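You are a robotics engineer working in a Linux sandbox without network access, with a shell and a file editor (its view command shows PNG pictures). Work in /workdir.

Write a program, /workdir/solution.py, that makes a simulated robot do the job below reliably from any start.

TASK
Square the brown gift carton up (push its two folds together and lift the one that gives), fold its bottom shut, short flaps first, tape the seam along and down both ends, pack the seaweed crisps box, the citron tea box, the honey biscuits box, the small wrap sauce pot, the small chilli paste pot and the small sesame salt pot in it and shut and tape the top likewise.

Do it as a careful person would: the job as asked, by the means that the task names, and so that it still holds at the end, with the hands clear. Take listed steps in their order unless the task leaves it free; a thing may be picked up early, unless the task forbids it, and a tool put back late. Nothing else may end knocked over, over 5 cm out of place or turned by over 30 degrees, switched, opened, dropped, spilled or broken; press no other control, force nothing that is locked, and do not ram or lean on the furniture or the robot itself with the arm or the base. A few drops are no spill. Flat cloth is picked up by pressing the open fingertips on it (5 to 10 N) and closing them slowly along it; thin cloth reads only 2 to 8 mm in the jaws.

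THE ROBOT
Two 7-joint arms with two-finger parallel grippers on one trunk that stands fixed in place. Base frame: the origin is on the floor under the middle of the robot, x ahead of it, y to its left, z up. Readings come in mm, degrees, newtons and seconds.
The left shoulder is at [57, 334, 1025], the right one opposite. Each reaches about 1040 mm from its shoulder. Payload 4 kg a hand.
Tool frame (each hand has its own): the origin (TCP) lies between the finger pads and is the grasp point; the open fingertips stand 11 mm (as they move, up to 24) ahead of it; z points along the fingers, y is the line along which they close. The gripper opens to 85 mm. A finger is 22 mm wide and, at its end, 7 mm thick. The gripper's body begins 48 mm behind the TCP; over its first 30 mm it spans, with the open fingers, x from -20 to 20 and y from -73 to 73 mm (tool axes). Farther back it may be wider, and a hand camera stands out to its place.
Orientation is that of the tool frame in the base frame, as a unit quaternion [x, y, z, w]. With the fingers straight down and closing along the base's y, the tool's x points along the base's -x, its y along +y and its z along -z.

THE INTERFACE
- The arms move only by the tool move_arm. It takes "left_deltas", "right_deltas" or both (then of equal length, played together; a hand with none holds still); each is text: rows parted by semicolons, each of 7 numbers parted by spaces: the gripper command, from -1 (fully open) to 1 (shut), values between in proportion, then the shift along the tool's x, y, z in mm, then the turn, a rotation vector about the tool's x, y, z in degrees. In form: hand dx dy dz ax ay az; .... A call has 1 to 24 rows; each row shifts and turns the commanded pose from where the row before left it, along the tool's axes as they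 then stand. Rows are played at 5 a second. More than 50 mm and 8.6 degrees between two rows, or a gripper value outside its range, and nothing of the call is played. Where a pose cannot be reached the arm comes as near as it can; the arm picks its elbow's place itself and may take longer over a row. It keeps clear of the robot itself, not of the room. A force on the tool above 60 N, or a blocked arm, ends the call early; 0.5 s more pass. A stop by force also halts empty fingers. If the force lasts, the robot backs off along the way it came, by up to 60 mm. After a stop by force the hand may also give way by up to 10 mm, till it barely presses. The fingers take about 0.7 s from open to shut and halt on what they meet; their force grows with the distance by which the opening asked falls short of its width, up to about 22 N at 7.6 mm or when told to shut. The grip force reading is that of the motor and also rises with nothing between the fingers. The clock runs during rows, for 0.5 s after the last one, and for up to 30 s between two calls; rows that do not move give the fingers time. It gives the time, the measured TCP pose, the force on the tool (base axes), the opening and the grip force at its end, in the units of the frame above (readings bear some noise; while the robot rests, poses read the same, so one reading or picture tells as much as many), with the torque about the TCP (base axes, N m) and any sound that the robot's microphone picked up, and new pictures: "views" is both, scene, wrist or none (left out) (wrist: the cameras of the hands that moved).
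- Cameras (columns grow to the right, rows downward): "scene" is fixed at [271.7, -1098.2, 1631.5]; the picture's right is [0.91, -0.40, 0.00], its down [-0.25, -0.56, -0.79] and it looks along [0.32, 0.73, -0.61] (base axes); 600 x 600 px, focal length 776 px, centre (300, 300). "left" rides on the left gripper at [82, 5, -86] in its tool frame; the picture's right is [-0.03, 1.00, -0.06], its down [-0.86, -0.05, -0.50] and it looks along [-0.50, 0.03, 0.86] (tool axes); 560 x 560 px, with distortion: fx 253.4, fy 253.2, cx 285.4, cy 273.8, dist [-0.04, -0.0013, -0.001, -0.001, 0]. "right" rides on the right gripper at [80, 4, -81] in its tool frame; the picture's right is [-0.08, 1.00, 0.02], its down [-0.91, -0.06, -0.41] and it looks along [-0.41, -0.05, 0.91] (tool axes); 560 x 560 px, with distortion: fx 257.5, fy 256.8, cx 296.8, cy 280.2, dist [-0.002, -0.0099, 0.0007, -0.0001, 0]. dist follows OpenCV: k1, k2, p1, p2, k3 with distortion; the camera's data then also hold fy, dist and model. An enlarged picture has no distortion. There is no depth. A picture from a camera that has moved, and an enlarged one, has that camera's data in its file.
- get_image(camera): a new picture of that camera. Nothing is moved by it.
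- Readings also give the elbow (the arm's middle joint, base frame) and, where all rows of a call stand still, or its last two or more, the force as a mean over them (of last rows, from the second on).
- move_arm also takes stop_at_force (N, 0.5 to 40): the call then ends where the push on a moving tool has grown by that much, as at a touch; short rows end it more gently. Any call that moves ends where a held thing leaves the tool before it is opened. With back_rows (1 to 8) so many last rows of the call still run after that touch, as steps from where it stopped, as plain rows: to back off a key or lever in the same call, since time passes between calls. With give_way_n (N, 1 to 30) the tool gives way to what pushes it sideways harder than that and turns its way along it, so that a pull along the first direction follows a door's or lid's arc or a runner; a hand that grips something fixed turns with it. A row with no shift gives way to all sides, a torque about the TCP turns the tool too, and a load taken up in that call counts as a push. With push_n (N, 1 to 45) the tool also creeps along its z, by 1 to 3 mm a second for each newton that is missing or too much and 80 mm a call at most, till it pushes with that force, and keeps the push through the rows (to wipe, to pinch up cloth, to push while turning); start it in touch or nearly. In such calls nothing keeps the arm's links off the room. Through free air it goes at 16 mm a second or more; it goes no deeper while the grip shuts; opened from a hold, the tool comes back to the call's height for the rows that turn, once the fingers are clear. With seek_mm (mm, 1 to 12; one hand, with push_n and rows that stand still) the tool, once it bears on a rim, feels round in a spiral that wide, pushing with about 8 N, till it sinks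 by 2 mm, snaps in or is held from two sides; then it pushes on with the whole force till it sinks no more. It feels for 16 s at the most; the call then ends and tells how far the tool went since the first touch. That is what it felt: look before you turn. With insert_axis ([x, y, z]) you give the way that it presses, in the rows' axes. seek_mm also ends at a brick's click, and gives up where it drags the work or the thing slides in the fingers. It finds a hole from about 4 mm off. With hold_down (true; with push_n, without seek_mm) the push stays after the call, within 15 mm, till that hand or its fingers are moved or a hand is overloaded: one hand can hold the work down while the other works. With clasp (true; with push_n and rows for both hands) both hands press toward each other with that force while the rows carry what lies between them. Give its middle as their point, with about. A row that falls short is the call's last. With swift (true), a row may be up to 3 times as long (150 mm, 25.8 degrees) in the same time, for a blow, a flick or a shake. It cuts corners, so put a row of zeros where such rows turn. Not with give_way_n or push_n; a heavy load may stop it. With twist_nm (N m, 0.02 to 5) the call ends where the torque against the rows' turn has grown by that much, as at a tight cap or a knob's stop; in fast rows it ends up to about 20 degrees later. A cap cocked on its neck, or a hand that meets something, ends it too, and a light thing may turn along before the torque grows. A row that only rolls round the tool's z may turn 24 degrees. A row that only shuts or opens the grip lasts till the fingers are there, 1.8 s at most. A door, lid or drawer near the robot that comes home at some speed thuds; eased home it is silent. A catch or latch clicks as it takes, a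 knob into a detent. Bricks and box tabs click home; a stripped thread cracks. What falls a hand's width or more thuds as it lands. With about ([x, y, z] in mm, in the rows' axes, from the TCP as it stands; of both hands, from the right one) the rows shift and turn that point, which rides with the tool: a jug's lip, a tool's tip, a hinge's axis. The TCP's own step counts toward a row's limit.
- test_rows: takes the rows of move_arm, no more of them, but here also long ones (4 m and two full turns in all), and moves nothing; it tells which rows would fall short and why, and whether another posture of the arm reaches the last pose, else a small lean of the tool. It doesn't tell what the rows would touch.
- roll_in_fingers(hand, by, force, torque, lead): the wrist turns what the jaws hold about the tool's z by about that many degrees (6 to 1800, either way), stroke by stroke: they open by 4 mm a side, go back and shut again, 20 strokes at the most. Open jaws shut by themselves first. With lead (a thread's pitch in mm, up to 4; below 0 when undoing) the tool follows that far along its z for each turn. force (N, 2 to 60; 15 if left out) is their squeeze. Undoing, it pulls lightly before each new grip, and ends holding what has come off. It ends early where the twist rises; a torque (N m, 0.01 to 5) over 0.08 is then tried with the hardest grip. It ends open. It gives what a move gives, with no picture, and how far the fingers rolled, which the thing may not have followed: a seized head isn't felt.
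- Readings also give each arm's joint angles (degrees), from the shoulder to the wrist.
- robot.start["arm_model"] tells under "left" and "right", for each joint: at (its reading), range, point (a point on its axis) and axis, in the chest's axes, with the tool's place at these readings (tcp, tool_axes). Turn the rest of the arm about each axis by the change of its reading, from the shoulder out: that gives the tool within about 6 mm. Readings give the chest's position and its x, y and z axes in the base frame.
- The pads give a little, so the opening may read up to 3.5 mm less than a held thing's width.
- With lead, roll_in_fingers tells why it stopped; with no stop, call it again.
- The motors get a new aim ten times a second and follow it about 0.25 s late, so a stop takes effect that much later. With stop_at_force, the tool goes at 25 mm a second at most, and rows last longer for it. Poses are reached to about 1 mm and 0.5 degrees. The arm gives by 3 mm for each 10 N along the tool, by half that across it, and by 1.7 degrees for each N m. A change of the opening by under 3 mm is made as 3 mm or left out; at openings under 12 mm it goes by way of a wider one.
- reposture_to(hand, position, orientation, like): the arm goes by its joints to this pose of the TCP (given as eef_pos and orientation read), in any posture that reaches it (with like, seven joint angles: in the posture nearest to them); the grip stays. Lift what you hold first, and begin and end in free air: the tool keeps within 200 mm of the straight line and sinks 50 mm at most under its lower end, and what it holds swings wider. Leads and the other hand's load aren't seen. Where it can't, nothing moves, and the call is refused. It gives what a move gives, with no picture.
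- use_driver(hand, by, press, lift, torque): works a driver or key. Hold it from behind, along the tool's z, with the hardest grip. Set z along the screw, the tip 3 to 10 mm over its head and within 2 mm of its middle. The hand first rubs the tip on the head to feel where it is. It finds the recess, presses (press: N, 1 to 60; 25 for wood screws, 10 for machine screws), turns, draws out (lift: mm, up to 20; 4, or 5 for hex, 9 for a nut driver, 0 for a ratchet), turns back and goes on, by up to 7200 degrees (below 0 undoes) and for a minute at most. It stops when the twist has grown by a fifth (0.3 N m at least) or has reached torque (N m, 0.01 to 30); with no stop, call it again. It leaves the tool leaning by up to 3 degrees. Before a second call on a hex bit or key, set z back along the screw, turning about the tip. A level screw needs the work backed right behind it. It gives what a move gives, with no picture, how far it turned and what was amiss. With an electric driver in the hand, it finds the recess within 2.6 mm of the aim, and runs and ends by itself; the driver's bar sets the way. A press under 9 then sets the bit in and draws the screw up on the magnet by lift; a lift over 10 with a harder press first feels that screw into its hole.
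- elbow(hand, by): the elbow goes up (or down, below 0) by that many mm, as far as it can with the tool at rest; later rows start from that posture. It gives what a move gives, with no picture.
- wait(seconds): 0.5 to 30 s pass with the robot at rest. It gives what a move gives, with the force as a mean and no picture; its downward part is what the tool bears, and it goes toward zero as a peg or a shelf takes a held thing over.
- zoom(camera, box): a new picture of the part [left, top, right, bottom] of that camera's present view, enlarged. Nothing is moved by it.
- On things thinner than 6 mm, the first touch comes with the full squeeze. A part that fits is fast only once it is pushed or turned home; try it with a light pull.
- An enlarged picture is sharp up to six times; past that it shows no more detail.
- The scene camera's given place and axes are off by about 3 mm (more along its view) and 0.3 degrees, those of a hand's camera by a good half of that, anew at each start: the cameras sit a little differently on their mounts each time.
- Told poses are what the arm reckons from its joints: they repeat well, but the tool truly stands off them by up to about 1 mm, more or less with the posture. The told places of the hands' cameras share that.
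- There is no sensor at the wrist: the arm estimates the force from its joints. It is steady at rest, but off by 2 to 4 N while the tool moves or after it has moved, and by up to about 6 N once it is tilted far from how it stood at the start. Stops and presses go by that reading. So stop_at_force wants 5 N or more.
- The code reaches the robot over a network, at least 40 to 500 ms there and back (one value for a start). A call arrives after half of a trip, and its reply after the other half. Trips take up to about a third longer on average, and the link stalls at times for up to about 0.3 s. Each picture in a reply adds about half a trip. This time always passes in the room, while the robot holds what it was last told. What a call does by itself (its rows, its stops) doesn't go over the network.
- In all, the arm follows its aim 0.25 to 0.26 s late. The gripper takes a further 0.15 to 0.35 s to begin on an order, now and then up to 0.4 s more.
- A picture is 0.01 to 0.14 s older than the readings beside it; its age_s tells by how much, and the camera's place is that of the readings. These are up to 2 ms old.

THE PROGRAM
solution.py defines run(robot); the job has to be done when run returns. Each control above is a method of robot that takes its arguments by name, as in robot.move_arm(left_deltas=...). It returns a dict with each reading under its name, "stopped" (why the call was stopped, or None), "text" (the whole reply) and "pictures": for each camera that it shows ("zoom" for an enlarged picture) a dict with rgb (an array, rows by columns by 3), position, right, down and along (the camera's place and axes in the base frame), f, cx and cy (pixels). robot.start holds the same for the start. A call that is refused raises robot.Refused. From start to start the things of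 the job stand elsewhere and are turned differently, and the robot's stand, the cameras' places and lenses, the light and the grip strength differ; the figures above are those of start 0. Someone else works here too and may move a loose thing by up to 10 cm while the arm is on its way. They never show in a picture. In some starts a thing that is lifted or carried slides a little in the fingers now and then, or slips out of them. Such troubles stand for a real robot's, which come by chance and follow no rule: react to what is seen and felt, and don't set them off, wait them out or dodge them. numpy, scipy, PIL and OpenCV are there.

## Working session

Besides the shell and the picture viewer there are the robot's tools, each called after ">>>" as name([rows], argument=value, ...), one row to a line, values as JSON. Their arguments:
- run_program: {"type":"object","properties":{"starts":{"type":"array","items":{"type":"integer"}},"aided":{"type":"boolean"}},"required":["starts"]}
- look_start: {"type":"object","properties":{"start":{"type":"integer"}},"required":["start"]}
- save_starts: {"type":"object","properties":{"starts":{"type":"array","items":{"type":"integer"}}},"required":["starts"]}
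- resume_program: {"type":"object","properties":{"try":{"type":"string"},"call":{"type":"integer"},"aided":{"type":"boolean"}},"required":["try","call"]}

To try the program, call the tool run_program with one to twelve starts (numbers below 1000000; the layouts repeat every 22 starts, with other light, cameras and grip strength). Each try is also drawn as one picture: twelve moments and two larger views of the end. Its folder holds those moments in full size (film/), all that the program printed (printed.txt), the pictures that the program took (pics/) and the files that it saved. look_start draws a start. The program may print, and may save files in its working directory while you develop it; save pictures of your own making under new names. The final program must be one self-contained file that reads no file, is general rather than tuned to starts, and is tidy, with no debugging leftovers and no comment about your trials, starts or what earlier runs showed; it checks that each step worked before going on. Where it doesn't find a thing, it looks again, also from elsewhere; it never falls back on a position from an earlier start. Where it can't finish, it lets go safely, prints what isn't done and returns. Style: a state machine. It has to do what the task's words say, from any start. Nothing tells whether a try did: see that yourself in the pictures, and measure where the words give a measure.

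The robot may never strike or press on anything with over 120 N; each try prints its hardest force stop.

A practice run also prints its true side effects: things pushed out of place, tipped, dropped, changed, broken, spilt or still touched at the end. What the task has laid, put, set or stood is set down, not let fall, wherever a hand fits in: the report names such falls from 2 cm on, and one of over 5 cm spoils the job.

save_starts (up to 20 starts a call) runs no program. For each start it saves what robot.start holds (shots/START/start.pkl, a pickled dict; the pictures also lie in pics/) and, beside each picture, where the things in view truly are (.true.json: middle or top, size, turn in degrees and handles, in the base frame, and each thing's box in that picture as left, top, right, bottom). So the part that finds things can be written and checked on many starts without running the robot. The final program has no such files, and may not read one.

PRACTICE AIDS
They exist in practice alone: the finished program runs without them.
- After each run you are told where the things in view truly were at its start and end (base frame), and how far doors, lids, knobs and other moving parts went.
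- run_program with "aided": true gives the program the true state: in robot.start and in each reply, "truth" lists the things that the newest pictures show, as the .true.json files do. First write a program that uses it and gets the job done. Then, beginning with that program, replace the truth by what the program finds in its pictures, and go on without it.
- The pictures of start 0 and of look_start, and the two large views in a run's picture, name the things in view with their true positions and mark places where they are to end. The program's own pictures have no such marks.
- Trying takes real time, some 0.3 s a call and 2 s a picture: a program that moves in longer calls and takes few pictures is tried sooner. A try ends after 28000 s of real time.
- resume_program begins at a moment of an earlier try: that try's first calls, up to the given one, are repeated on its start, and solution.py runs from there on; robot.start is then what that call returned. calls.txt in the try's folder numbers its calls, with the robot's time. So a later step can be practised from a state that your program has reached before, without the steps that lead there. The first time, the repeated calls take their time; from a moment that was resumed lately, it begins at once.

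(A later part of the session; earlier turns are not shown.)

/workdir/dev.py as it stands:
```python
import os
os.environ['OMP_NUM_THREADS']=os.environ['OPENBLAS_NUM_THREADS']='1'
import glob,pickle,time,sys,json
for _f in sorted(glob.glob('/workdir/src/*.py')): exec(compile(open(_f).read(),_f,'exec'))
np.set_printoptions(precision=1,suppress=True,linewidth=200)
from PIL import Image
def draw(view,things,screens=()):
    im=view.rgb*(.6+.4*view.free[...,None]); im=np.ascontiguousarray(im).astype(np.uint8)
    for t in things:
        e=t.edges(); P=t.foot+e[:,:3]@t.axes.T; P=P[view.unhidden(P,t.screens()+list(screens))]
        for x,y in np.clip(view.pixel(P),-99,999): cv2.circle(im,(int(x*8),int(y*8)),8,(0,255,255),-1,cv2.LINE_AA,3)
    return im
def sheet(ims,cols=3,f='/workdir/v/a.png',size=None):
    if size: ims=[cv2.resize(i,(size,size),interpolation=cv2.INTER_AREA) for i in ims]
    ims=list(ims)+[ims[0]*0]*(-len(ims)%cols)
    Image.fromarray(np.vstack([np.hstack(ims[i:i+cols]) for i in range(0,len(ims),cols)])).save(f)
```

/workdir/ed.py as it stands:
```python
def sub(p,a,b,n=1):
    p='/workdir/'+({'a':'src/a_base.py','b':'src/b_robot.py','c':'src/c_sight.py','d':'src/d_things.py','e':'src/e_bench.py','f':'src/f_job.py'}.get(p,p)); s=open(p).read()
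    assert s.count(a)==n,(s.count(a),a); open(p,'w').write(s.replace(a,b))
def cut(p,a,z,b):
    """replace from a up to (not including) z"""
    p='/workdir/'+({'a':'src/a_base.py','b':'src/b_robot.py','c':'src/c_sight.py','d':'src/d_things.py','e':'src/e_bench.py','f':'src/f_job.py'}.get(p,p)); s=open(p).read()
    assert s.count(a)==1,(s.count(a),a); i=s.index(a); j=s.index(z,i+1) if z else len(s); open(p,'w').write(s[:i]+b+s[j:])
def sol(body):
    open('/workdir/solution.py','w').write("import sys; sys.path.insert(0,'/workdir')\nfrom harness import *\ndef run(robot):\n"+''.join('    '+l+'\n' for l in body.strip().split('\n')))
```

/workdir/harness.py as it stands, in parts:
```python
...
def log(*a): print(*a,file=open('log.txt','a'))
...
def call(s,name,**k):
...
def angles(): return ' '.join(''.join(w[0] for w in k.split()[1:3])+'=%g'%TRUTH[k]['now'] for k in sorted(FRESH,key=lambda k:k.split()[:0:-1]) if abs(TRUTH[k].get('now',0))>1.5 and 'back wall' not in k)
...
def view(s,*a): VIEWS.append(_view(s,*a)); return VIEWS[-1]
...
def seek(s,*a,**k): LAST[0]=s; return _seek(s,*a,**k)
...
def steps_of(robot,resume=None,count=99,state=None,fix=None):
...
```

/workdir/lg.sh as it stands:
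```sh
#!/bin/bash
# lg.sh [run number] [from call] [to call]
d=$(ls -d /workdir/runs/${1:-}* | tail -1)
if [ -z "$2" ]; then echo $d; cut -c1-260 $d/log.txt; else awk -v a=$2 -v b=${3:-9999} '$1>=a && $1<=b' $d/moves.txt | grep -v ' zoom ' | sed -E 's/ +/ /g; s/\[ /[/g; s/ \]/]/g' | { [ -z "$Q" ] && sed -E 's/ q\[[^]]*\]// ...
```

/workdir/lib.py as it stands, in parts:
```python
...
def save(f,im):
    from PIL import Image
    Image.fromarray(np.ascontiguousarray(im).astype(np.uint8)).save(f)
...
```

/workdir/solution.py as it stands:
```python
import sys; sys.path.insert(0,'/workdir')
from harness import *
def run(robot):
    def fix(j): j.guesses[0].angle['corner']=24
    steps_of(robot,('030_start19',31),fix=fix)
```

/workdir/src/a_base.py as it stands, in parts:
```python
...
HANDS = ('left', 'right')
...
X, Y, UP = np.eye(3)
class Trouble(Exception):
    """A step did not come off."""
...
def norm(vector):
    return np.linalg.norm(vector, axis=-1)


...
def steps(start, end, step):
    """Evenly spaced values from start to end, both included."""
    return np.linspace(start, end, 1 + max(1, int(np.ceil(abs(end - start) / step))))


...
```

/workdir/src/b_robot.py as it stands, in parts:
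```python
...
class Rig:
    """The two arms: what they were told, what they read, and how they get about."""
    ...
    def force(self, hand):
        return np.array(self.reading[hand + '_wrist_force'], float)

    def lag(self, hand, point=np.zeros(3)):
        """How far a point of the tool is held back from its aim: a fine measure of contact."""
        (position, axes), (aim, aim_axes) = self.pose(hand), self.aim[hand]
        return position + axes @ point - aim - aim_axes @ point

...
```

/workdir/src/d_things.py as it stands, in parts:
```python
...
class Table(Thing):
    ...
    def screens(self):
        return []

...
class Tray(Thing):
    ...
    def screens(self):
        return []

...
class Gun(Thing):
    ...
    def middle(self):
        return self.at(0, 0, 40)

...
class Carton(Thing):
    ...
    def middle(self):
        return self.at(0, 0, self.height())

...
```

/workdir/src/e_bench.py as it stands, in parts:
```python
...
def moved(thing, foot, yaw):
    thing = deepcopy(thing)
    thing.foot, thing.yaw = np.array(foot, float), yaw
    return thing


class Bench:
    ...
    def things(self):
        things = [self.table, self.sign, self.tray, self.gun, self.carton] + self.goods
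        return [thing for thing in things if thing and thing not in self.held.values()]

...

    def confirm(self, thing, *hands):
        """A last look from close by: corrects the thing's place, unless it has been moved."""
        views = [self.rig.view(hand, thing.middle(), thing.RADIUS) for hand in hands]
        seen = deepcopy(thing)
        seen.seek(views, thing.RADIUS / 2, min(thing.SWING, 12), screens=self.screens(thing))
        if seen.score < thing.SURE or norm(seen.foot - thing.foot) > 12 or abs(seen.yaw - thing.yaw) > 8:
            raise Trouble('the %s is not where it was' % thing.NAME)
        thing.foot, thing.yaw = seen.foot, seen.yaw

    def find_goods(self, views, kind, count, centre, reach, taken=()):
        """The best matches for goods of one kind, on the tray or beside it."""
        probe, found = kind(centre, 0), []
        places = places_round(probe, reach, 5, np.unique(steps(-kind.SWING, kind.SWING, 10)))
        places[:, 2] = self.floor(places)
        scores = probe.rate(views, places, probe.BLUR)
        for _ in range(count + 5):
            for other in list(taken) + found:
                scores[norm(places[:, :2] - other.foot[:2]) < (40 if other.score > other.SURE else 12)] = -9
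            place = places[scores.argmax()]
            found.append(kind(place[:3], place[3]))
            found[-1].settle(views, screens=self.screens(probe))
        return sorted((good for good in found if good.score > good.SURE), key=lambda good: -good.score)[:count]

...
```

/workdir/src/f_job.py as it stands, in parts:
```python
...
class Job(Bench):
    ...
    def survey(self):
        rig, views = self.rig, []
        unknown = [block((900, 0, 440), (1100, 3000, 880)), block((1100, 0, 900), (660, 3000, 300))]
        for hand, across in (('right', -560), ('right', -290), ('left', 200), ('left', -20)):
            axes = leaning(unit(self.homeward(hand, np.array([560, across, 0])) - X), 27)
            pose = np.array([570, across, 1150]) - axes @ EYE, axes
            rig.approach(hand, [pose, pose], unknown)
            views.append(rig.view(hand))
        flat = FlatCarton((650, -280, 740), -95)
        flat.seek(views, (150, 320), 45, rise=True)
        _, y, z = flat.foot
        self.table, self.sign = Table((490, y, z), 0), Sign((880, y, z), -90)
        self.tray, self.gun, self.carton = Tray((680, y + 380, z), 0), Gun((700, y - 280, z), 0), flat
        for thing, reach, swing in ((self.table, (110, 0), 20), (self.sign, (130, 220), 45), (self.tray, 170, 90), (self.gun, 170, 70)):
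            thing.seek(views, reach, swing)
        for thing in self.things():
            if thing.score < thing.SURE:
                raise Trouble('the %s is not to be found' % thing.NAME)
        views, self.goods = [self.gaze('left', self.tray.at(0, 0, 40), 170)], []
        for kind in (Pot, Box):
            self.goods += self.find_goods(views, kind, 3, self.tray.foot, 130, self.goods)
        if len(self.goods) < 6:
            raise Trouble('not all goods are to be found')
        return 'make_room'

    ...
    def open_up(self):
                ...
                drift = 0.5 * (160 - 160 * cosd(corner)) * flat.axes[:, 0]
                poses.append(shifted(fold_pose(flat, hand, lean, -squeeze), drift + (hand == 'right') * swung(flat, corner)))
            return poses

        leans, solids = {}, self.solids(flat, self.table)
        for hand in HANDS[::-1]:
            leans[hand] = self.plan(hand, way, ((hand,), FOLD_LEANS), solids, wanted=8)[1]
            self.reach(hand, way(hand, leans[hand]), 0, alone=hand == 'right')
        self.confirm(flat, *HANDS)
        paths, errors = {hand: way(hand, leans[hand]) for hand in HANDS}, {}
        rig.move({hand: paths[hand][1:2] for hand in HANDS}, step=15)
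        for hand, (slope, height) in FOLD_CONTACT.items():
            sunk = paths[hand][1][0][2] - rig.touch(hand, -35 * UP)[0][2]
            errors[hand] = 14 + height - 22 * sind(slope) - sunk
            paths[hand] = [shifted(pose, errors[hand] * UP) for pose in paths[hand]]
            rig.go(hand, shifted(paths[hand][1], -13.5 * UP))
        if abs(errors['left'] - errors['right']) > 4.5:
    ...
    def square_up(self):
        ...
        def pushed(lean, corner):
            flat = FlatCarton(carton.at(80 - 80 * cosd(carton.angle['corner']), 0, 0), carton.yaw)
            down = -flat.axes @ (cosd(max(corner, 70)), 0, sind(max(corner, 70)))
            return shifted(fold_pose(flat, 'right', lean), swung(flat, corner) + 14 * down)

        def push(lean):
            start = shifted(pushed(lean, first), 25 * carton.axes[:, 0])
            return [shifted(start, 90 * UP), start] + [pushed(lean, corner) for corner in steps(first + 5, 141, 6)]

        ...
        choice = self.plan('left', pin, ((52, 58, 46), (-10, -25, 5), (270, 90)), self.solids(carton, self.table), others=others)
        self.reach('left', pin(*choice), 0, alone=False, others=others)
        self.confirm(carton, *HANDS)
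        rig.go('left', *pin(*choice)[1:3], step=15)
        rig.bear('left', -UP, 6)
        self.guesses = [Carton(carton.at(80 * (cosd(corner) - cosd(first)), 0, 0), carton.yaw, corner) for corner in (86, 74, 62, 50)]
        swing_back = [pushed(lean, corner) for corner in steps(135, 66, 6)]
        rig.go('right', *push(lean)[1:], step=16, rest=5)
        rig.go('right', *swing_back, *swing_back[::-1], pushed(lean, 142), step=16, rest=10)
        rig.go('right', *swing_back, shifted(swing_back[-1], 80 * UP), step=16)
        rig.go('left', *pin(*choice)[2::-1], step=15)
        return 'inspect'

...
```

View /workdir/runs/031_start19/o_063_confirm.jpg

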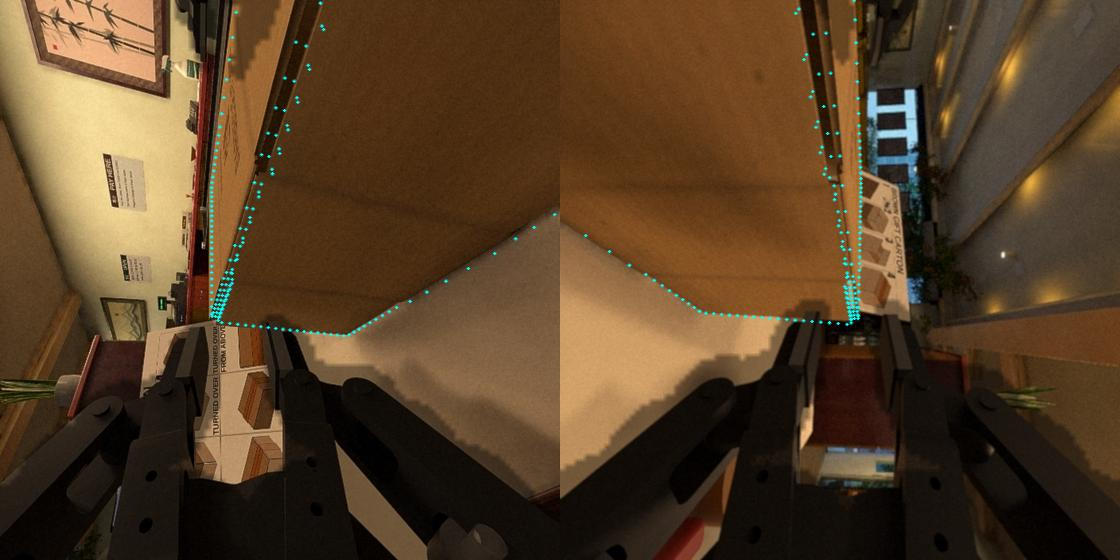

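```bash
cd /workdir && python - <<'EOF'
from ed import *
cut('e',"    def confirm(","    def find_goods",'''    def confirm(self, thing, *hands, rise=False):
        """A last look from close by: corrects the thing's place, unless it has been moved."""
        views = [self.rig.view(hand, thing.middle(), thing.RADIUS) for hand in hands]
        seen = deepcopy(thing)
        seen.seek(views, thing.RADIUS / 2, min(thing.SWING, 12), rise, self.screens(thing))
        shift, spin = seen.foot - thing.foot, (seen.yaw - thing.yaw) * bool(thing.SWING)
        if seen.score < thing.SURE / 2 or norm(shift) > 12 or abs(spin) > 8:
            raise Trouble('the %s is not where it was' % thing.NAME)
        trust = np.clip(25 * norm(shift) / thing.RADIUS, 0.4, 1)
        thing.foot, thing.yaw = thing.foot + trust * shift, thing.yaw + trust * spin

''')
sub('f',"self.confirm(flat, *HANDS)","self.confirm(flat, *HANDS, rise=True)")
sub('f',"""        for thing in self.things():
            thing.foot = thing.foot + np.mean(list(errors.values())) * UP
""","""        error = flat.foot[2] + np.mean(list(errors.values())) - self.table.foot[2]
        flat.foot[2] = self.table.foot[2]
        for thing in self.things():
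            thing.foot = thing.foot + error * UP
""")
sub('f',"steps(first + 5, 141, 6)","steps(first + 5, 138, 6)")
sub('f',"pushed(lean, 142)","pushed(lean, 139)")
sol("steps_of(robot,('031_start19',53))")
EOF
```

```text
(no output)
```

>>> resume_program(try="031_start19", call=53, aided=true)

```text
start 19: the program ran to its end; ended at 221 s after 34 calls; force stops 0; side effects: gift carton left bottom is still touched; gift carton right bottom is still touched; gift carton back bottom is still touched; picture: runs/032_start19/film.png
truly, at the start (base frame, mm): brown gift carton middle [670.0, -205.0, 732.0], turned -111.0 degrees; seaweed crisps box middle [623.0, 172.0, 752.0], turned 11.0 degrees; brown gift carton inside top [633.0, -190.0, 814.0], turned -111.0 degrees; citron tea box middle [643.0, 3.0, 752.0], turned -6.0 degrees; honey biscuits box middle [629.0, 98.0, 752.0], turned 166.0 degrees; small wrap sauce pot middle [702.0, 169.0, 752.0], turned -91.0 degrees; small chilli paste pot middle [706.0, 86.0, 752.0], turned -53.0 degrees; small sesame salt pot middle [735.0, 21.0, 752.0], turned 173.0 degrees; brown gift carton front bottom flap middle [590.0, -174.0, 732.0], turned to 0.0 degrees (shut 90.0, open 0.0); brown gift carton left bottom flap middle [602.0, -152.0, 739.0], turned to 0.0 degrees (shut 90.0, open 0.0); brown gift carton back bottom flap middle [532.0, -323.0, 742.0], turned to 0.0 degrees (shut 90.0, open 0.0); brown gift carton right bottom flap middle [527.0, -348.0, 735.0], turned to -0.0 degrees (shut 90.0, open 0.0); brown gift carton left wall middle [679.0, -181.0, 739.0], turned to 2.0 degrees (shut 90.0, open 0.0); brown gift carton back wall middle [613.0, -354.0, 742.0], turned to 178.0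 degrees (shut 90.0, open 0.0); brown gift carton left top flap middle [756.0, -211.0, 739.0], turned to 0.0 degrees (shut 90.0, open 0.0); brown gift carton front top flap middle [751.0, -236.0, 732.0], turned to 0.0 degrees (shut 90.0, open 0.0)
truly, at the end (base frame, mm): brown gift carton middle [548.0, -265.0, 857.0], turned -76.0 degrees; seaweed crisps box middle [623.0, 172.0, 752.0], turned 11.0 degrees; brown gift carton inside top [627.0, -246.0, 897.0], turned -76.0 degrees; citron tea box middle [643.0, 3.0, 752.0], turned -6.0 degrees; honey biscuits box middle [629.0, 98.0, 752.0], turned 166.0 degrees; small wrap sauce pot middle [702.0, 169.0, 752.0], turned -91.0 degrees; small chilli paste pot middle [706.0, 86.0, 752.0], turned -53.0 degrees; small sesame salt pot middle [735.0, 21.0, 752.0], turned 173.0 degrees; brown gift carton left bottom flap middle [611.0, -185.0, 901.0], turned to 87.2 degrees (shut 90.0, open 0.0); brown gift carton right bottom flap middle [645.0, -313.0, 900.0], turned to 87.9 degrees (shut 90.0, open 0.0); brown gift carton back bottom flap middle [703.0, -234.0, 943.0], turned to 8.2 degrees (shut 90.0, open 0.0); brown gift carton front bottom flap middle [547.0, -265.0, 943.0], turned to -1.4 degrees (shut 90.0, open 0.0); brown gift carton back wall middle [709.0, -233.0, 857.0], turned to 92.4 degrees (shut 90.0, open 0.0); brown gift carton left wall middle [603.0, -145.0, 857.0], turned to 87.6 degrees (shut 90.0, open 0.0); brown gift carton right wall middle [653.0, -353.0, 857.0], turned to 87.6 degrees (shut 90.0, open 0.0); brown gift carton back top flap middle [709.0, -233.0, 771.0], turned to -0.8 degrees (shut 90.0, open 0.0)
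truly, parts that move: brown gift carton front bottom flap turns from 90 (shut) to 0 (open) degrees: 0 at the start, -2.1 to 0.2 on the way, -1.4 at the end; brown gift carton left bottom flap turns from 90 (shut) to 0 (open) degrees: 0 at the start, 0 to 88.4 on the way, 87.2 at the end; brown gift carton back bottom flap turns from 90 (shut) to 0 (open) degrees: 0 at the start, -1.3 to 8.2 on the way, 8.2 at the end; brown gift carton right bottom flap turns from 90 (shut) to 0 (open) degrees: -0 at the start, -0 to 89.4 on the way, 87.9 at the end; brown gift carton left wall turns from 90 (shut) to 0 (open) degrees: 2 at the start, 2 to 135 on the way, 87.6 at the end; brown gift carton back wall turns from 90 (shut) to 0 (open) degrees: 178 at the start, 45 to 178 on the way, 92.4 at the end; brown gift carton left top flap turns from 90 (shut) to 0 (open) degrees: 0 at the start, 0 to 0 on the way, 0 at the end; brown gift carton front top flap turns from 90 (shut) to 0 (open) degrees: 0 at the start, 0 to 0.9 on the way, 0.5 at the end
```

```bash
cd /workdir && ./lg.sh; ./lg.sh "" 64
```

```text
/workdir/runs/032_start19
53 ROLL_OVER t=133 real=64
   63 confirm carton [ 652.8 -253.3  729.4] -109.5 s=0.22 l=3 c=86 err [-2.2 -0.8 -1.3] lw=87.8 rw=87.8
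69 INSPECT t=172 real=104
   73 locate carton [ 652.  -239.5  729.4] -87.4 s=0.44 l=-2 r=2 c=88 err [ 1.  -1.5 -1.6] lw=88.6
73 FOLD_SHORT_FLAPS t=182 real=114
   79 confirm carton [ 652.  -237.8  729.4] -87.9 s=0.33 l=-2 r=2 c=88 err [ 1.  -0.3 -1.6] lw=88.6 rw=88.6
84 FOLD_LONG_FLAPS t=208 real=142
FAILED 87 Trouble('stopped in row 15 (right hand): the held thing left the tool; the commanded pose is now the measured one') ['fold_long_flaps:289', 'push_long_flap:282', 'go:181', 'move:176']
{'move_arm': 45, 'reposture_to': 43, 'zoom': 3}
64 move roll_over:230 l p[698.6 -111.1 829.5] lag[0.2 -0.5 -0.4] F[1. -0.4 0.2] w30.1 r p[601.5 -390.7 828.2] lag[0.2 -0.1 -0.9] F[0.4 -0.3 -1.8] w30.1 
65 move roll_over:230 l p[696.2 -123.5 829.6] lag[5. 7.9 -0.3] F[3.9 9.6 -0.1] w30.1 r p[607.7 -376.2 829.3] lag[-0.8 -6.4 0.2] F[-4.3 -10.8 1.9] w30.4 
66 move roll_over:230 l p[676. -119.9 907.2] lag[3.5 7.7 -1.1] F[1. 10.1 0.2] w30.1 r p[635.9 -384.5 907.5] lag[-0.1 -7.1 -0.6] F[1.7 -9.8 0.1] w30.4 
67 move roll_over:230 l p[667. -117.8 880.9] lag[2.8 8. -0.9] F[1.2 10.2 1.] w30.1 r p[641.2 -384.4 881.5] lag[-0.3 -7.2 -0.4] F[-0.3 -10. 0.3] w30.4 
68 move roll_over:230 l p[665.5 -105.3 859.6] lag[-0.5 0.6 -0.2] F[0.6 0.5 -0.3] w30.1 r p[639.2 -397. 859.] lag[-0.5 0.1 -0.9] F[0.6 -0.1 0.4] w30.1 
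69 move roll_over:230 l p[667.4 -82.1 929.8] lag[-0.6 0.9 0.] F[-0.2 1.1 -0.3] w30.1 r p[637.8 -420.1 930.3] lag[0.1 -0.1 0.4] F[2. -1.4 0.2] w30.1 
70 move inspect:60 r p[637.6 -420. 929.9] lag[-0.1 0. -0.] F[0.9 0.7 -0.7] w85.0 
71 repo inspect:60 r p[817. -333.9 1270.5] lag F[1.7 -0.1 -1.6] w85.0 
72 repo inspect:60 r p[485.9 -267.7 1099.2] lag F[1.3 -1.5 1.8] w85.0 
74 repo fold_short_flaps:256 r p[766.2 -242.5 1293.8] lag F[0.3 -1.9 -0.4] w85.0 
75 repo fold_short_flaps:256 r p[634.4 -326.8 1064.4] lag F[0.5 -0.5 -2.1] w85.0 
76 move fold_short_flaps:259 l p[667.8 -82.4 929.6] lag[-0.2 0.6 -0.2] F[-0.2 0.6 0.9] w0.0 
77 repo fold_short_flaps:259 l p[620.9 -35.6 1020.4] lag F[2.2 0. 0.4] w0.0 
80 move fold_short_flaps:262 l p[624.3 -87.9 951.3] lag[0.3 0.6 0.9] F[0.3 1.2 -0.2] w0.0 r p[634.1 -325.5 964.5] lag[0. 0.2 -0.1] F[0.2 0.2 0.9] w85.0 
81 move fold_short_flaps:263 l p[627.4 -133.3 945.1] lag[2.3 4.4 3.4] F[1.1 8.1 3.6] w0.0 r p[633.3 -270.6 950.9] lag[0.5 -4.3 1.2] F[0.8 -9.1 1.4] w85.0 
82 move fold_short_flaps:265 l p[627.8 -150.3 929.1] lag[2.6 3.3 9.2] F[-0.5 8.3 10.7] w0.0 
83 move fold_short_flaps:265 r p[633.7 -250.2 914.7] lag[1.1 -1.3 3.4] F[2.1 -3.8 4.5] w85.0 
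84 move fold_short_flaps:267 l p[621.7 -64. 969.4] lag[0.2 -0.3 -0.5] F[0.1 1.5 0.4] w0.0 
85 repo push_long_flap:281 l p[785.2 27.6 927.7] lag F[-0.7 0.5 0.8] w0.0 
86 repo push_long_flap:281 l p[753.9 -144. 1029.7] lag F[1.1 1.2 0.2] w0.0 
87 move push_long_flap:282 l p[692.7 -141.9 970.3] lag[26.7 5. 44.2] F[2.5 1.8 0.9] w0.0 stopped in row 15 (right hand): the held thing left the tool; the commanded pose is now the measured one
```

```bash
cd /workdir && ls runs/032_start19/film; grep -n "^87" -A3 runs/032_start19/calls.txt | cut -c1-600
```

```text
00_77s.png
01_90s.png
02_95s.png
03_108s.png
04_117s.png
05_133s.png
06_141s.png
07_158s.png
08_167s.png
09_189s.png
10_200s.png
11_221s.png
87:87 220.8 s move_arm
```

View /workdir/runs/032_start19/film.png

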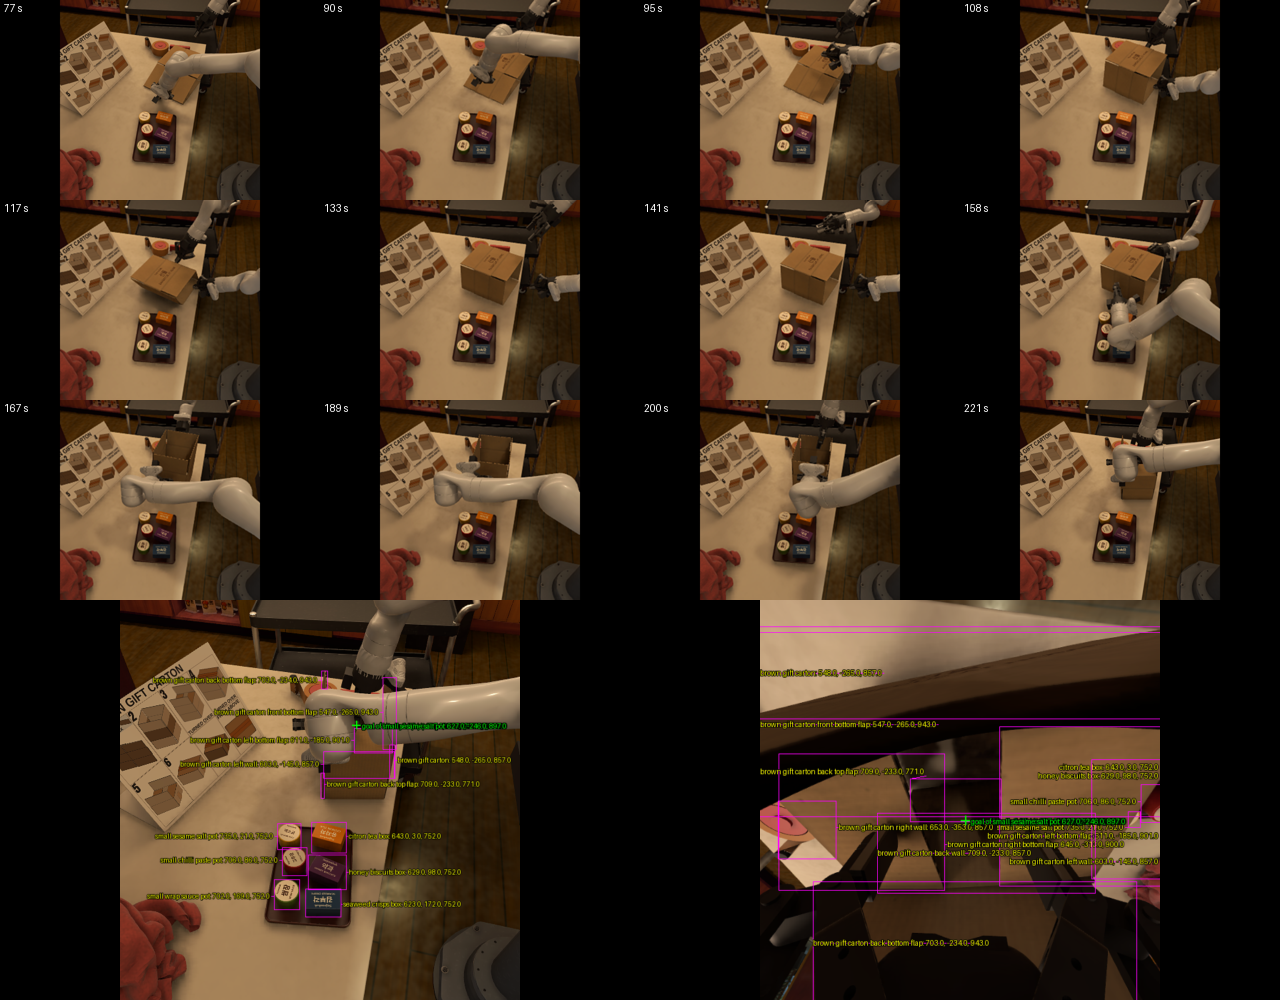

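```bash
cd /workdir && cat >> harness.py <<'EOF'
def probe(job,tag='',cams=('scene',),save=False):
    rig=job.rig; seen={}
    for c in cams:
        r=rig.call('get_image',camera=c); seen.update({t['name'].replace('brown gift ',''):t for t in r['truth']})
        if save: Image.fromarray(r['pictures'][c]['rgb']).save('p_%03d_%s.jpg'%(N[0],c))
    FRESH[:]=list(seen); TRUTH.update(seen); C=job.carton; A=C.axes
    at=''
    for k in('carton','carton back wall'):
        if k in seen: at+=' %s'%((np.array(seen[k]['centre'])-C.foot)@A)+(' y%.0f'%(seen[k]['yaw']-C.yaw) if k=='carton' else '')
    log('  P',N[0],tag,angles(),at,*[f"{h[0]} lag{rig.lag(h)@A} F{rig.force(h)@A}" for h in HANDS])
def stepwise(job,cams=('scene',)):
    """every listed pose becomes a call of its own, followed by a probe"""
    mv=Rig.move
    def move(s,paths,**k):
        n=len(list(paths.values())[0])
        for i in range(n):
            r=mv(s,{h:list(p)[i:i+1] for h,p in paths.items()},**k); probe(job,'',cams)
        return r
    Rig.move=move
EOF
python - <<'EOF'
from ed import *
sol("steps_of(robot,('032_start19',73),count=2,fix=stepwise)")
EOF
```

```text
(no output)
```

>>> resume_program(try="032_start19", call=73, aided=true)

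```text
start 19: the program ran to its end; ended at 284 s after 125 calls; force stops 0; side effects: gift carton back bottom is still touched; gift carton front bottom is still touched; picture: runs/033_start19/film.png
truly, at the start (base frame, mm): brown gift carton middle [670.0, -205.0, 732.0], turned -111.0 degrees; seaweed crisps box middle [623.0, 172.0, 752.0], turned 11.0 degrees; brown gift carton inside top [633.0, -190.0, 814.0], turned -111.0 degrees; citron tea box middle [643.0, 3.0, 752.0], turned -6.0 degrees; honey biscuits box middle [629.0, 98.0, 752.0], turned 166.0 degrees; small wrap sauce pot middle [702.0, 169.0, 752.0], turned -91.0 degrees; small chilli paste pot middle [706.0, 86.0, 752.0], turned -53.0 degrees; small sesame salt pot middle [735.0, 21.0, 752.0], turned 173.0 degrees; brown gift carton front bottom flap middle [590.0, -174.0, 732.0], turned to 0.0 degrees (shut 90.0, open 0.0); brown gift carton left bottom flap middle [602.0, -152.0, 739.0], turned to 0.0 degrees (shut 90.0, open 0.0); brown gift carton back bottom flap middle [532.0, -323.0, 742.0], turned to 0.0 degrees (shut 90.0, open 0.0); brown gift carton right bottom flap middle [527.0, -348.0, 735.0], turned to -0.0 degrees (shut 90.0, open 0.0); brown gift carton left wall middle [679.0, -181.0, 739.0], turned to 2.0 degrees (shut 90.0, open 0.0); brown gift carton back wall middle [613.0, -354.0, 742.0], turned to 178.0 degrees (shut 90.0, open 0.0); brown gift carton left top flap middle [756.0, -211.0, 739.0], turned to 0.0 degrees (shut 90.0, open 0.0); brown gift carton front top flap middle [751.0, -236.0, 732.0], turned to 0.0 degrees (shut 90.0, open 0.0)
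truly, at the end (base frame, mm): brown gift carton middle [599.0, -287.0, 857.0], turned -58.0 degrees; seaweed crisps box middle [623.0, 172.0, 752.0], turned 11.0 degrees; brown gift carton inside top [668.0, -245.0, 897.0], turned -58.0 degrees; citron tea box middle [643.0, 3.0, 752.0], turned -6.0 degrees; honey biscuits box middle [629.0, 98.0, 752.0], turned 166.0 degrees; small wrap sauce pot middle [702.0, 169.0, 752.0], turned -91.0 degrees; small chilli paste pot middle [706.0, 86.0, 752.0], turned -53.0 degrees; small sesame salt pot middle [735.0, 21.0, 752.0], turned 173.0 degrees; brown gift carton left bottom flap middle [634.0, -191.0, 899.0], turned to 89.4 degrees (shut 90.0, open 0.0); brown gift carton left wall middle [613.0, -155.0, 857.0], turned to 88.3 degrees (shut 90.0, open 0.0); brown gift carton front bottom flap middle [633.0, -266.0, 908.0], turned to 81.8 degrees (shut 90.0, open 0.0); brown gift carton back bottom flap middle [712.0, -223.0, 927.0], turned to 53.5 degrees (shut 90.0, open 0.0); brown gift carton back wall middle [740.0, -205.0, 857.0], turned to 91.7 degrees (shut 90.0, open 0.0); brown gift carton right bottom flap middle [705.0, -302.0, 899.0], turned to 89.0 degrees (shut 90.0, open 0.0); brown gift carton left top flap middle [613.0, -155.0, 775.0], turned to -0.0 degrees (shut 90.0, open 0.0); brown gift carton back top flap middle [740.0, -205.0, 771.0], turned to -0.1 degrees (shut 90.0, open 0.0)
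truly, parts that move: brown gift carton front bottom flap turns from 90 (shut) to 0 (open) degrees: 0 at the start, -1.7 to 90 on the way, 81.8 at the end; brown gift carton left bottom flap turns from 90 (shut) to 0 (open) degrees: 0 at the start, 0 to 89.7 on the way, 89.4 at the end; brown gift carton back bottom flap turns from 90 (shut) to 0 (open) degrees: 0 at the start, -1 to 66.5 on the way, 53.5 at the end; brown gift carton right bottom flap turns from 90 (shut) to 0 (open) degrees: -0 at the start, -0 to 89.7 on the way, 89 at the end; brown gift carton left wall turns from 90 (shut) to 0 (open) degrees: 2 at the start, 2 to 91 on the way, 88.3 at the end; brown gift carton back wall turns from 90 (shut) to 0 (open) degrees: 178 at the start, 89 to 178 on the way, 91.7 at the end; brown gift carton left top flap turns from 90 (shut) to 0 (open) degrees: 0 at the start, 0 to 0 on the way, -0 at the end; brown gift carton front top flap turns from 90 (shut) to 0 (open) degrees: 0 at the start, 0 to 2.9 on the way, 1.9 at the end
```

```bash
cd /workdir && ./lg.sh | sed -E 's/ +/ /g; s/\[ /[/g; s/ \]/]/g'
```

```text
/workdir/runs/033_start19
73 FOLD_SHORT_FLAPS t=182 real=48
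 P 77 lw=88.5 rw=88.5 [-6.3 -83.8 127.6] y-1 [0. 80.1 127.6] l lag[-0.7 -0.3 -0.2] F[-0.6 -0.1 1.7] r lag[0.2 0.3 -0.1] F[-0.4 0.4 0.7]
 80 confirm carton [651.1 -237.1 729.4] -88.5 s=0.33 l=-2 r=2 c=88 err [1.1 -0.6 -1.6] lw=88.5 rw=88.5
 P 82 lw=88.5 rw=88.5 [-4.7 -83.5 127.6] y-0 [0.4 80.4 127.6] l lag[0.8 -0.2 0.4] F[-0.4 1.8 0.9] r lag[0.2 -0.2 -0.4] F[0.3 0.1 0.1]
 P 84 lw=88.5 rw=88.5 [-1.7 -83.6 127.6] y-0 [2.4 80.3 127.6] l lag[0.3 -0.1 -0.1] F[-1.9 0.7 -0.7] r lag[-0. 0. 0.3] F[0.1 -0.2 -1.1]
 P 86 lb=6.5 rb=7.4 lw=88.5 rw=88.5 [-1.7 -83.6 127.6] y-0 [3.4 80.3 127.6] l lag[-1.2 0.4 -0.4] F[-4.5 -0.1 -0.5] r lag[1.9 -0.4 0.2] F[4.9 0.3 -1.6]
 P 88 lb=14.5 rb=14.9 lw=88 rw=88 [-2.7 -83.6 127.6] y-0 [4.4 80.2 127.6] l lag[-2.7 0.7 -0.5] F[-6.3 0.6 0.4] r lag[2.9 0. 0.1] F[5.6 -0.9 -0.9]
 P 90 lb=23.6 rb=22.5 lw=87.9 rw=87.9 [-2.6 -82.6 127.6] y-1 [5.4 80.2 127.6] l lag[-2.8 1.2 -0.2] F[-7.5 0.6 1.7] r lag[4.1 -0.4 1.2] F[8.4 1.2 0.4]
 P 92 lb=27.8 rb=32.4 lw=87.9 rw=87.9 [-2.6 -82.6 127.6] y-1 [5.5 81.2 127.6] l lag[-3.7 2.2 1.1] F[-6.4 1. 1.7] r lag[3.8 0.4 1.4] F[7.3 1.7 0.8]
 P 94 lb=29.6 rb=43.5 lw=87.2 rw=87.2 [-0.6 -82.7 127.6] y-1 [10.5 81. 127.6] l lag[-4.3 2.5 3.2] F[-8.1 -0.5 5.8] r lag[3.7 0.3 1.7] F[5.7 2.8 0.1]
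 P 96 lb=35.2 rb=45.3 lw=86.6 rw=86.6 [0.4 -82.7 127.6] y-1 [14.4 80.9 127.6] l lag[-3.8 2.7 4.8] F[-8.6 0.9 6.3] r lag[3.3 0.3 1.7] F[5.4 2.8 0.2]
 P 98 lb=46.2 rb=45.3 lw=86.6 rw=86.6 [0.4 -82.7 127.6] y-1 [14.4 80.9 127.6] l lag[-3.3 2.4 5.9] F[-8.2 0.5 6.7] r lag[3.2 0.3 1.7] F[5.1 2.7 0.4]
 P 100 lb=56.6 rb=45.8 lw=86.7 rw=86.7 [0.4 -82.7 127.6] y-1 [14.4 80.9 127.6] l lag[-3. 2.2 6.] F[-8.8 -0.6 7.6] r lag[2.7 0.2 1.7] F[4.6 2.9 0.8]
 P 102 lb=66.6 rb=46.1 lw=86.9 rw=86.9 [1.4 -82.8 127.6] y-1 [14.4 80.9 127.6] l lag[-2.8 2.1 6.7] F[-7.8 0.2 7.4] r lag[2.8 -0. 1.6] F[4.8 2.6 0.6]
 P 104 fb=-1.7 lb=75.3 rb=46.5 lw=87.2 rw=87.2 [2.4 -82.8 127.6] y-1 [14.4 80.9 127.6] l lag[-2.8 2.2 8.1] F[-7.8 -0.1 8.8] r lag[2.9 -0.2 1.4] F[4.9 2.4 0.4]
 P 106 fb=-1.7 lb=75.5 rb=54.6 lw=87.2 rw=87.2 [2.4 -82.8 127.6] y-1 [14.4 80.9 127.6] l lag[-2.8 2.3 8.] F[-7.7 -0. 8.6] r lag[3.3 -0.1 2.] F[5.7 2. 1.3]
 P 108 fb=-1.7 lb=75.8 rb=63.3 lw=87.2 rw=87.2 [2.4 -82.8 127.6] y-1 [14.4 80.9 127.6] l lag[-2.7 2.3 7.9] F[-7.6 0.1 8.5] r lag[2.6 0.2 2.3] F[5.1 -0.3 4.1]
 P 110 fb=-1.7 lb=76.4 rb=71.2 lw=87.2 rw=87.2 [2.4 -82.8 127.6] y-1 [14.4 80.9 127.6] l lag[-2.7 2.3 7.6] F[-7.2 0.5 8.] r lag[2.5 0.4 3.3] F[5.8 -0.3 4.7]
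 P 112 fb=-1.7 lb=81.9 rb=79.6 lw=87.4 rw=87.4 [2.4 -82.8 127.6] y-1 [13.5 80.9 127.6] l lag[-1.9 2.1 5.1] F[-4.2 1.2 5.7] r lag[1.9 0.3 3.9] F[5.1 0.3 4.7]
 P 114 lb=89.4 rb=89.2 lw=87.6 rw=87.6 [2.4 -82.8 127.6] y-1 [13.4 79.9 127.6] l lag[-0. 0.4 1.6] F[-2.9 0.6 3.6] r lag[1.1 0.4 3.1] F[1.7 0.7 4.7]
 P 116 lb=89.2 rb=89.2 lw=87.6 rw=87.6 [1.4 -82.8 127.6] y-1 [12.4 79.9 127.6] l lag[0.3 -0.2 0.4] F[0.1 -0.2 0.] r lag[0.6 0.4 3.2] F[1.6 0.2 4.4]
116 FOLD_LONG_FLAPS t=217 real=100
 P 120 lb=89.1 rb=89.1 lw=87.6 rw=87.6 [1.4 -82.8 127.6] y-1 [12.4 79.9 127.6] l lag[0.1 -0.2 -0.6] F[-0.3 0.2 1.5] r lag[0.6 0.3 3.1] F[1.1 0.3 4.5]
 P 122 bb=5.2 lb=89.4 rb=89.3 lw=87.6 rw=87.6 [1.3 -84.8 127.6] y-1 [10.4 79. 127.6] l lag[-1.5 0.7 -0.2] F[-1.4 2.9 -0.4] r lag[0. -0.5 3.] F[-0.9 -0.4 5.1]
 P 124 bb=8.8 lb=89.5 rb=89.3 lw=87.6 rw=87.6 [2.2 -86.8 127.6] y-0 [8.3 77.1 127.6] l lag[-2.3 1.9 -0.9] F[-3.2 3.1 -0.6] r lag[-0.6 -1.1 3.1] F[-0.8 -1.4 5.1]
 P 126 bb=10.5 lb=89.3 rb=89.3 lw=87.6 rw=87.6 [4.1 -88.9 127.6] y2 [5.2 74.2 127.6] l lag[-2.6 2.5 0.2] F[-3. 5.2 1.4] r lag[-0.4 -1.1 3.2] F[-0.6 -0.9 5.5]
 P 128 bb=10.2 lb=89.2 rb=89.1 lw=87.6 rw=87.6 [9. -93.1 127.6] y5 [2. 70.3 127.6] l lag[-2.2 2.5 1.1] F[-2.1 3.5 1.4] r lag[-0.2 -0.8 3.2] F[-0.6 -1.4 5.2]
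 P 130 bb=13.6 lb=89.1 rb=89.1 ft=1.9 lw=87.6 rw=87.6 [10.9 -96.1 127.6] y6 [-0.1 67.4 127.6] l lag[-2.3 3.1 3.1] F[-2. 5.6 4.] r lag[-0.5 -1. 3.4] F[-0.4 -3.2 6.]
 P 132 bb=13.7 lb=89.1 rb=89.2 ft=2.4 lw=87.6 rw=87.6 [15.7 -100.3 127.6] y9 [-2.2 62.5 127.6] l lag[-1.7 3.3 4.2] F[-1.1 5.8 3.8] r lag[-0.4 -1. 3.2] F[0.2 -3.4 5.1]
 P 134 bb=22.4 lb=89.2 rb=89.3 ft=2.8 lw=87.6 rw=87.6 [15.7 -101.3 127.6] y9 [-2.3 61.5 127.6] l lag[-0.8 2.5 6.8] F[-0.4 6.5 6.6] r lag[-0.5 -1. 3.1] F[-0.1 -3.2 4.8]
 P 136 bb=32.1 lb=89.2 rb=89.3 ft=2.8 lw=87.6 rw=87.6 [15.7 -101.3 127.6] y9 [-2.3 61.5 127.6] l lag[0.2 2.3 7.7] F[-1. 5.6 6.6] r lag[-0.5 -1. 3.1] F[-0.1 -2.9 4.9]
 P 138 bb=43 lb=89.2 rb=89.3 ft=2.7 lw=87.6 rw=87.6 [15.7 -101.3 127.6] y9 [-2.3 61.5 127.6] l lag[0.8 1.6 9.1] F[-1.2 3.5 7.8] r lag[-0.6 -0.8 3.1] F[-0.1 -2.6 4.7]
 P 140 bb=55.4 lb=89.2 rb=89.3 ft=2.3 lw=87.6 rw=87.6 [15.7 -100.3 127.6] y9 [-2.2 62.5 127.6] l lag[1.4 1. 11.] F[-2.3 1.1 10.6] r lag[-0.7 -0.3 3.4] F[-0.1 -1.2 4.2]
 P 142 bb=61.1 lb=89.3 rb=89.3 ft=2.1 lw=87.6 rw=87.6 [15.7 -100.3 127.6] y9 [-2.2 62.5 127.6] l lag[1.5 1.8 17.7] F[-1.5 2.1 17.5] r lag[-0.7 -0.1 3.3] F[-0.2 -0.5 3.6]
 P 144 bb=60.7 lb=89.4 rb=89.5 ft=2.4 lw=87.6 rw=87.6 [15.7 -100.3 127.6] y9 [-2.2 62.5 127.6] l lag[2. 1.9 6.6] F[1.1 4.3 6.6] r lag[-0.7 -0.5 3.2] F[-0.5 -1.8 4.2]
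 P 146 bb=59.5 lb=86.5 rb=89 lw=87.6 [15.7 -101.3 127.6] y9 [-2.3 61.5 127.6] l lag[1.9 1.2 7.2] F[0.1 1.5 6.8] r lag[-0.3 -0.4 0.2] F[-1.1 0.9 0.8]
 P 148 bb=59.5 lb=86.5 rb=89 lw=87.6 [15.7 -101.3 127.6] y9 [-2.3 61.5 127.6] l lag[1.9 1.2 7.2] F[0.5 1.8 6.4] r lag[0.2 -0.6 0.1] F[0.6 1.1 -1.1]
 P 151 bb=59.4 lb=86.5 rb=89 lw=87.7 rw=87.7 [15.6 -102.3 127.6] y9 [-3.3 60.5 127.6] l lag[1.4 1.1 7.1] F[-1.5 2. 7.2] r lag[0.1 0.2 -0.2] F[0.7 -1.1 -1.]
 P 153 bb=60.1 fb=7.8 lb=86.7 rb=89 lw=87.8 rw=87.8 [25.1 -89.6 130.6] y14 [-8. 69.7 130.6] l lag[-1.3 3.5 7.2] F[-3.1 3.6 6.] r lag[1.6 -0.9 -0.5] F[3.3 -2.8 -1.5]
 P 155 bb=61.4 fb=11.4 lb=86.9 rb=89 lw=87.9 rw=87.9 [29.4 -82.8 133.6] y17 [-11.8 75.8 131.6] l lag[-3.1 5.1 6.9] F[-3.5 4.1 6.4] r lag[2.7 -1.3 -0.1] F[3.8 -4.3 -2.1]
 P 157 bb=63.3 fb=16.3 lb=87.1 rb=89 lw=88 rw=88 [33.7 -75. 133.6] y20 [-15.6 81. 132.6] l lag[-4.1 5.7 6.3] F[-4.5 5.2 5.2] r lag[3.4 -1.7 -0.] F[7. -5.3 -1.]
 P 159 bb=65.1 fb=23.5 lb=87.4 rb=89 lw=88.1 rw=88.1 [38.9 -68.1 134.6] y23 [-19.4 85.1 134.6] l lag[-4. 5.3 5.5] F[-3.9 4.4 5.1] r lag[4. -1. 0.2] F[7.7 -3.9 2.2]
 P 161 bb=65.7 fb=31.8 lb=87.7 rb=89 lw=88.2 rw=88.2 [42.1 -64.3 134.6] y24 [-20.3 87.2 133.6] l lag[-3.3 5.3 5.5] F[-3.1 5.5 5.3] r lag[3.5 -1.2 0.6] F[4.2 -3.6 2.7]
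 P 163 bb=66 fb=39.9 lb=88.1 rb=89 lw=88.3 rw=88.3 [43.2 -60.3 132.6] y26 [-23.3 88.3 132.6] l lag[-2.9 4.8 5.4] F[-2.7 5.2 5.2] r lag[3.3 -0.7 1.2] F[4.8 -4.4 3.2]
 P 165 bb=66.4 fb=46.9 lb=88.3 rb=89 lw=88.3 rw=88.3 [44.4 -56.3 129.6] y28 [-27.2 90.4 129.6] l lag[-2.5 4.3 5.2] F[-2.6 4.8 5.] r lag[3.3 -0.1 2.5] F[3.3 -3.3 4.1]
 P 167 bb=66.5 fb=55.1 lb=88.6 rb=89 lw=88.3 rw=88.3 [46.5 -53.4 127.6] y30 [-30.2 90.5 127.6] l lag[-1.8 3.6 4.7] F[-2.6 3.1 5.7] r lag[2.4 0.4 3.1] F[5.7 -0. 4.6]
 P 169 bb=66.5 fb=63.8 lb=88.9 rb=89 lw=88.3 rw=88.3 [46.4 -54.4 127.6] y30 [-30.2 90.5 127.6] l lag[-1.6 3.3 4.7] F[-2.3 3.2 5.4] r lag[0.2 0.8 2.9] F[3.9 -2.3 4.6]
 P 171 bb=66.4 fb=73.2 lb=89.2 rb=89 ft=2.8 lw=88.3 rw=88.3 [46.4 -54.4 127.6] y30 [-30.2 90.5 127.6] l lag[-1.6 2.6 4.8] F[-2.2 2.9 5.5] r lag[-1. 0.2 4.4] F[1.1 -2.3 8.3]
 P 173 bb=66.4 fb=85.4 lb=89.6 rb=89.3 ft=2.8 lw=88.3 rw=88.3 [46.4 -54.4 127.6] y30 [-30.3 89.5 127.6] l lag[-1.4 2.4 4.9] F[-2. 3. 5.4] r lag[-1.6 -0.1 5.] F[1.1 -3.2 5.2]
 P 175 bb=66.4 fb=87.8 lb=89.6 rb=89.5 ft=2.8 lw=88.3 rw=88.3 [46.4 -54.4 127.6] y30 [-30.3 89.5 127.6] l lag[-1.4 2.4 4.9] F[-2.1 2.8 5.5] r lag[-1.7 0. 4.3] F[1. -1.9 5.8]
 P 177 bb=66.4 fb=90 lb=89.7 rb=89.7 ft=2.9 lw=88.3 rw=88.3 [46.4 -54.4 127.6] y30 [-30.3 89.5 127.6] l lag[-1.3 2.3 4.9] F[-2. 2.7 5.4] r lag[-1.5 0.1 4.5] F[-0.9 -2. 6.7]
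 P 179 bb=66.4 fb=90 lb=89.7 rb=89.7 ft=2.9 lw=88.3 rw=88.3 [46.4 -54.4 127.6] y30 [-30.3 89.5 127.6] l lag[-1.3 2.3 4.9] F[-2. 2.9 5.3] r lag[-1.5 0.1 6.] F[-0. -2.7 8.7]
 P 181 bb=54.2 fb=90 lb=89.7 rb=89.7 ft=2.8 lw=88.3 rw=88.3 [46.4 -54.4 127.6] y30 [-30.3 89.5 127.6] l lag[-0.4 0.9 1.2] F[-0.9 2.9 1.7] r lag[-1.6 0.2 6.] F[0. -2.6 8.7]
 P 183 bb=41.2 fb=90 lb=89.7 rb=89.7 ft=2.2 lw=88.3 rw=88.3 [46.5 -53.4 127.6] y30 [-30.2 90.5 127.6] l lag[0.5 -0.2 -0.1] F[-0. 1.4 1.3] r lag[-2. 0.8 6.] F[-0.6 -1. 8.4]
 P 185 bb=38 fb=90 lb=89.7 rb=89.7 ft=2.1 lw=88.3 rw=88.3 [46.5 -53.4 127.6] y30 [-30.2 90.5 127.6] l lag[-0.4 -0.5 -0.9] F[-0.8 0.4 -0.1] r lag[-2.1 1. 6.] F[-0.7 -0.6 8.2]
 P 187 bb=38 fb=90 lb=89.7 rb=89.7 ft=2 lw=88.3 rw=88.3 [46.5 -53.4 127.6] y30 [-30.2 90.5 127.6] l lag[-0. -0. -1.3] F[0.2 -0.9 -0.1] r lag[-2.1 1. 6.] F[-0.7 -0.6 8.4]
 P 189 bb=38 fb=90 lb=89.7 rb=89.7 ft=2 lw=88.3 rw=88.3 [46.5 -53.4 127.6] y30 [-30.2 90.5 127.6] l lag[-1. -0. -0.5] F[-0. 1.4 0.5] r lag[-2.1 1.1 6.] F[-0.8 -0.3 8.1]
 P 191 bb=38 fb=90 lb=89.7 rb=89.7 ft=2 lw=88.3 rw=88.3 [46.5 -53.4 127.6] y30 [-30.2 90.5 127.6] l lag[0.3 0.1 -0.3] F[0.1 0.4 0.8] r lag[-2.1 1.1 6.] F[-0.8 -0.4 8.3]
 P 194 bb=52.4 fb=90 lb=89.7 rb=89.7 lw=88.3 rw=88.3 [46.5 -53.4 127.6] y30 [-30.2 90.5 127.6] l lag[-0.3 2.2 8.4] F[-0.9 1.7 9.6] r lag[-2. 0.9 6.] F[-0.7 -0.4 8.1]
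 P 196 bb=53.4 fb=90 lb=89.7 rb=89.7 lw=88.3 rw=88.3 [46.5 -53.4 127.6] y30 [-30.2 90.5 127.6] l lag[0. 2.5 9.5] F[-1.6 1.6 10.6] r lag[-2. 0.8 6.] F[-0.7 -0.6 8.1]
 P 198 bb=53.5 fb=81.8 lb=89.4 rb=89 lw=88.3 [46.4 -54.4 127.6] y30 [-30.3 89.5 127.6] l lag[0.4 1.8 9.2] F[-1.4 0.7 11.8] r lag[0.3 0.5 0.3] F[0.2 1.5 -1.2]
198 TAKE_GUN t=284 real=215
{'reposture_to': 36, 'move_arm': 95, 'get_image': 34, 'zoom': 1}
```

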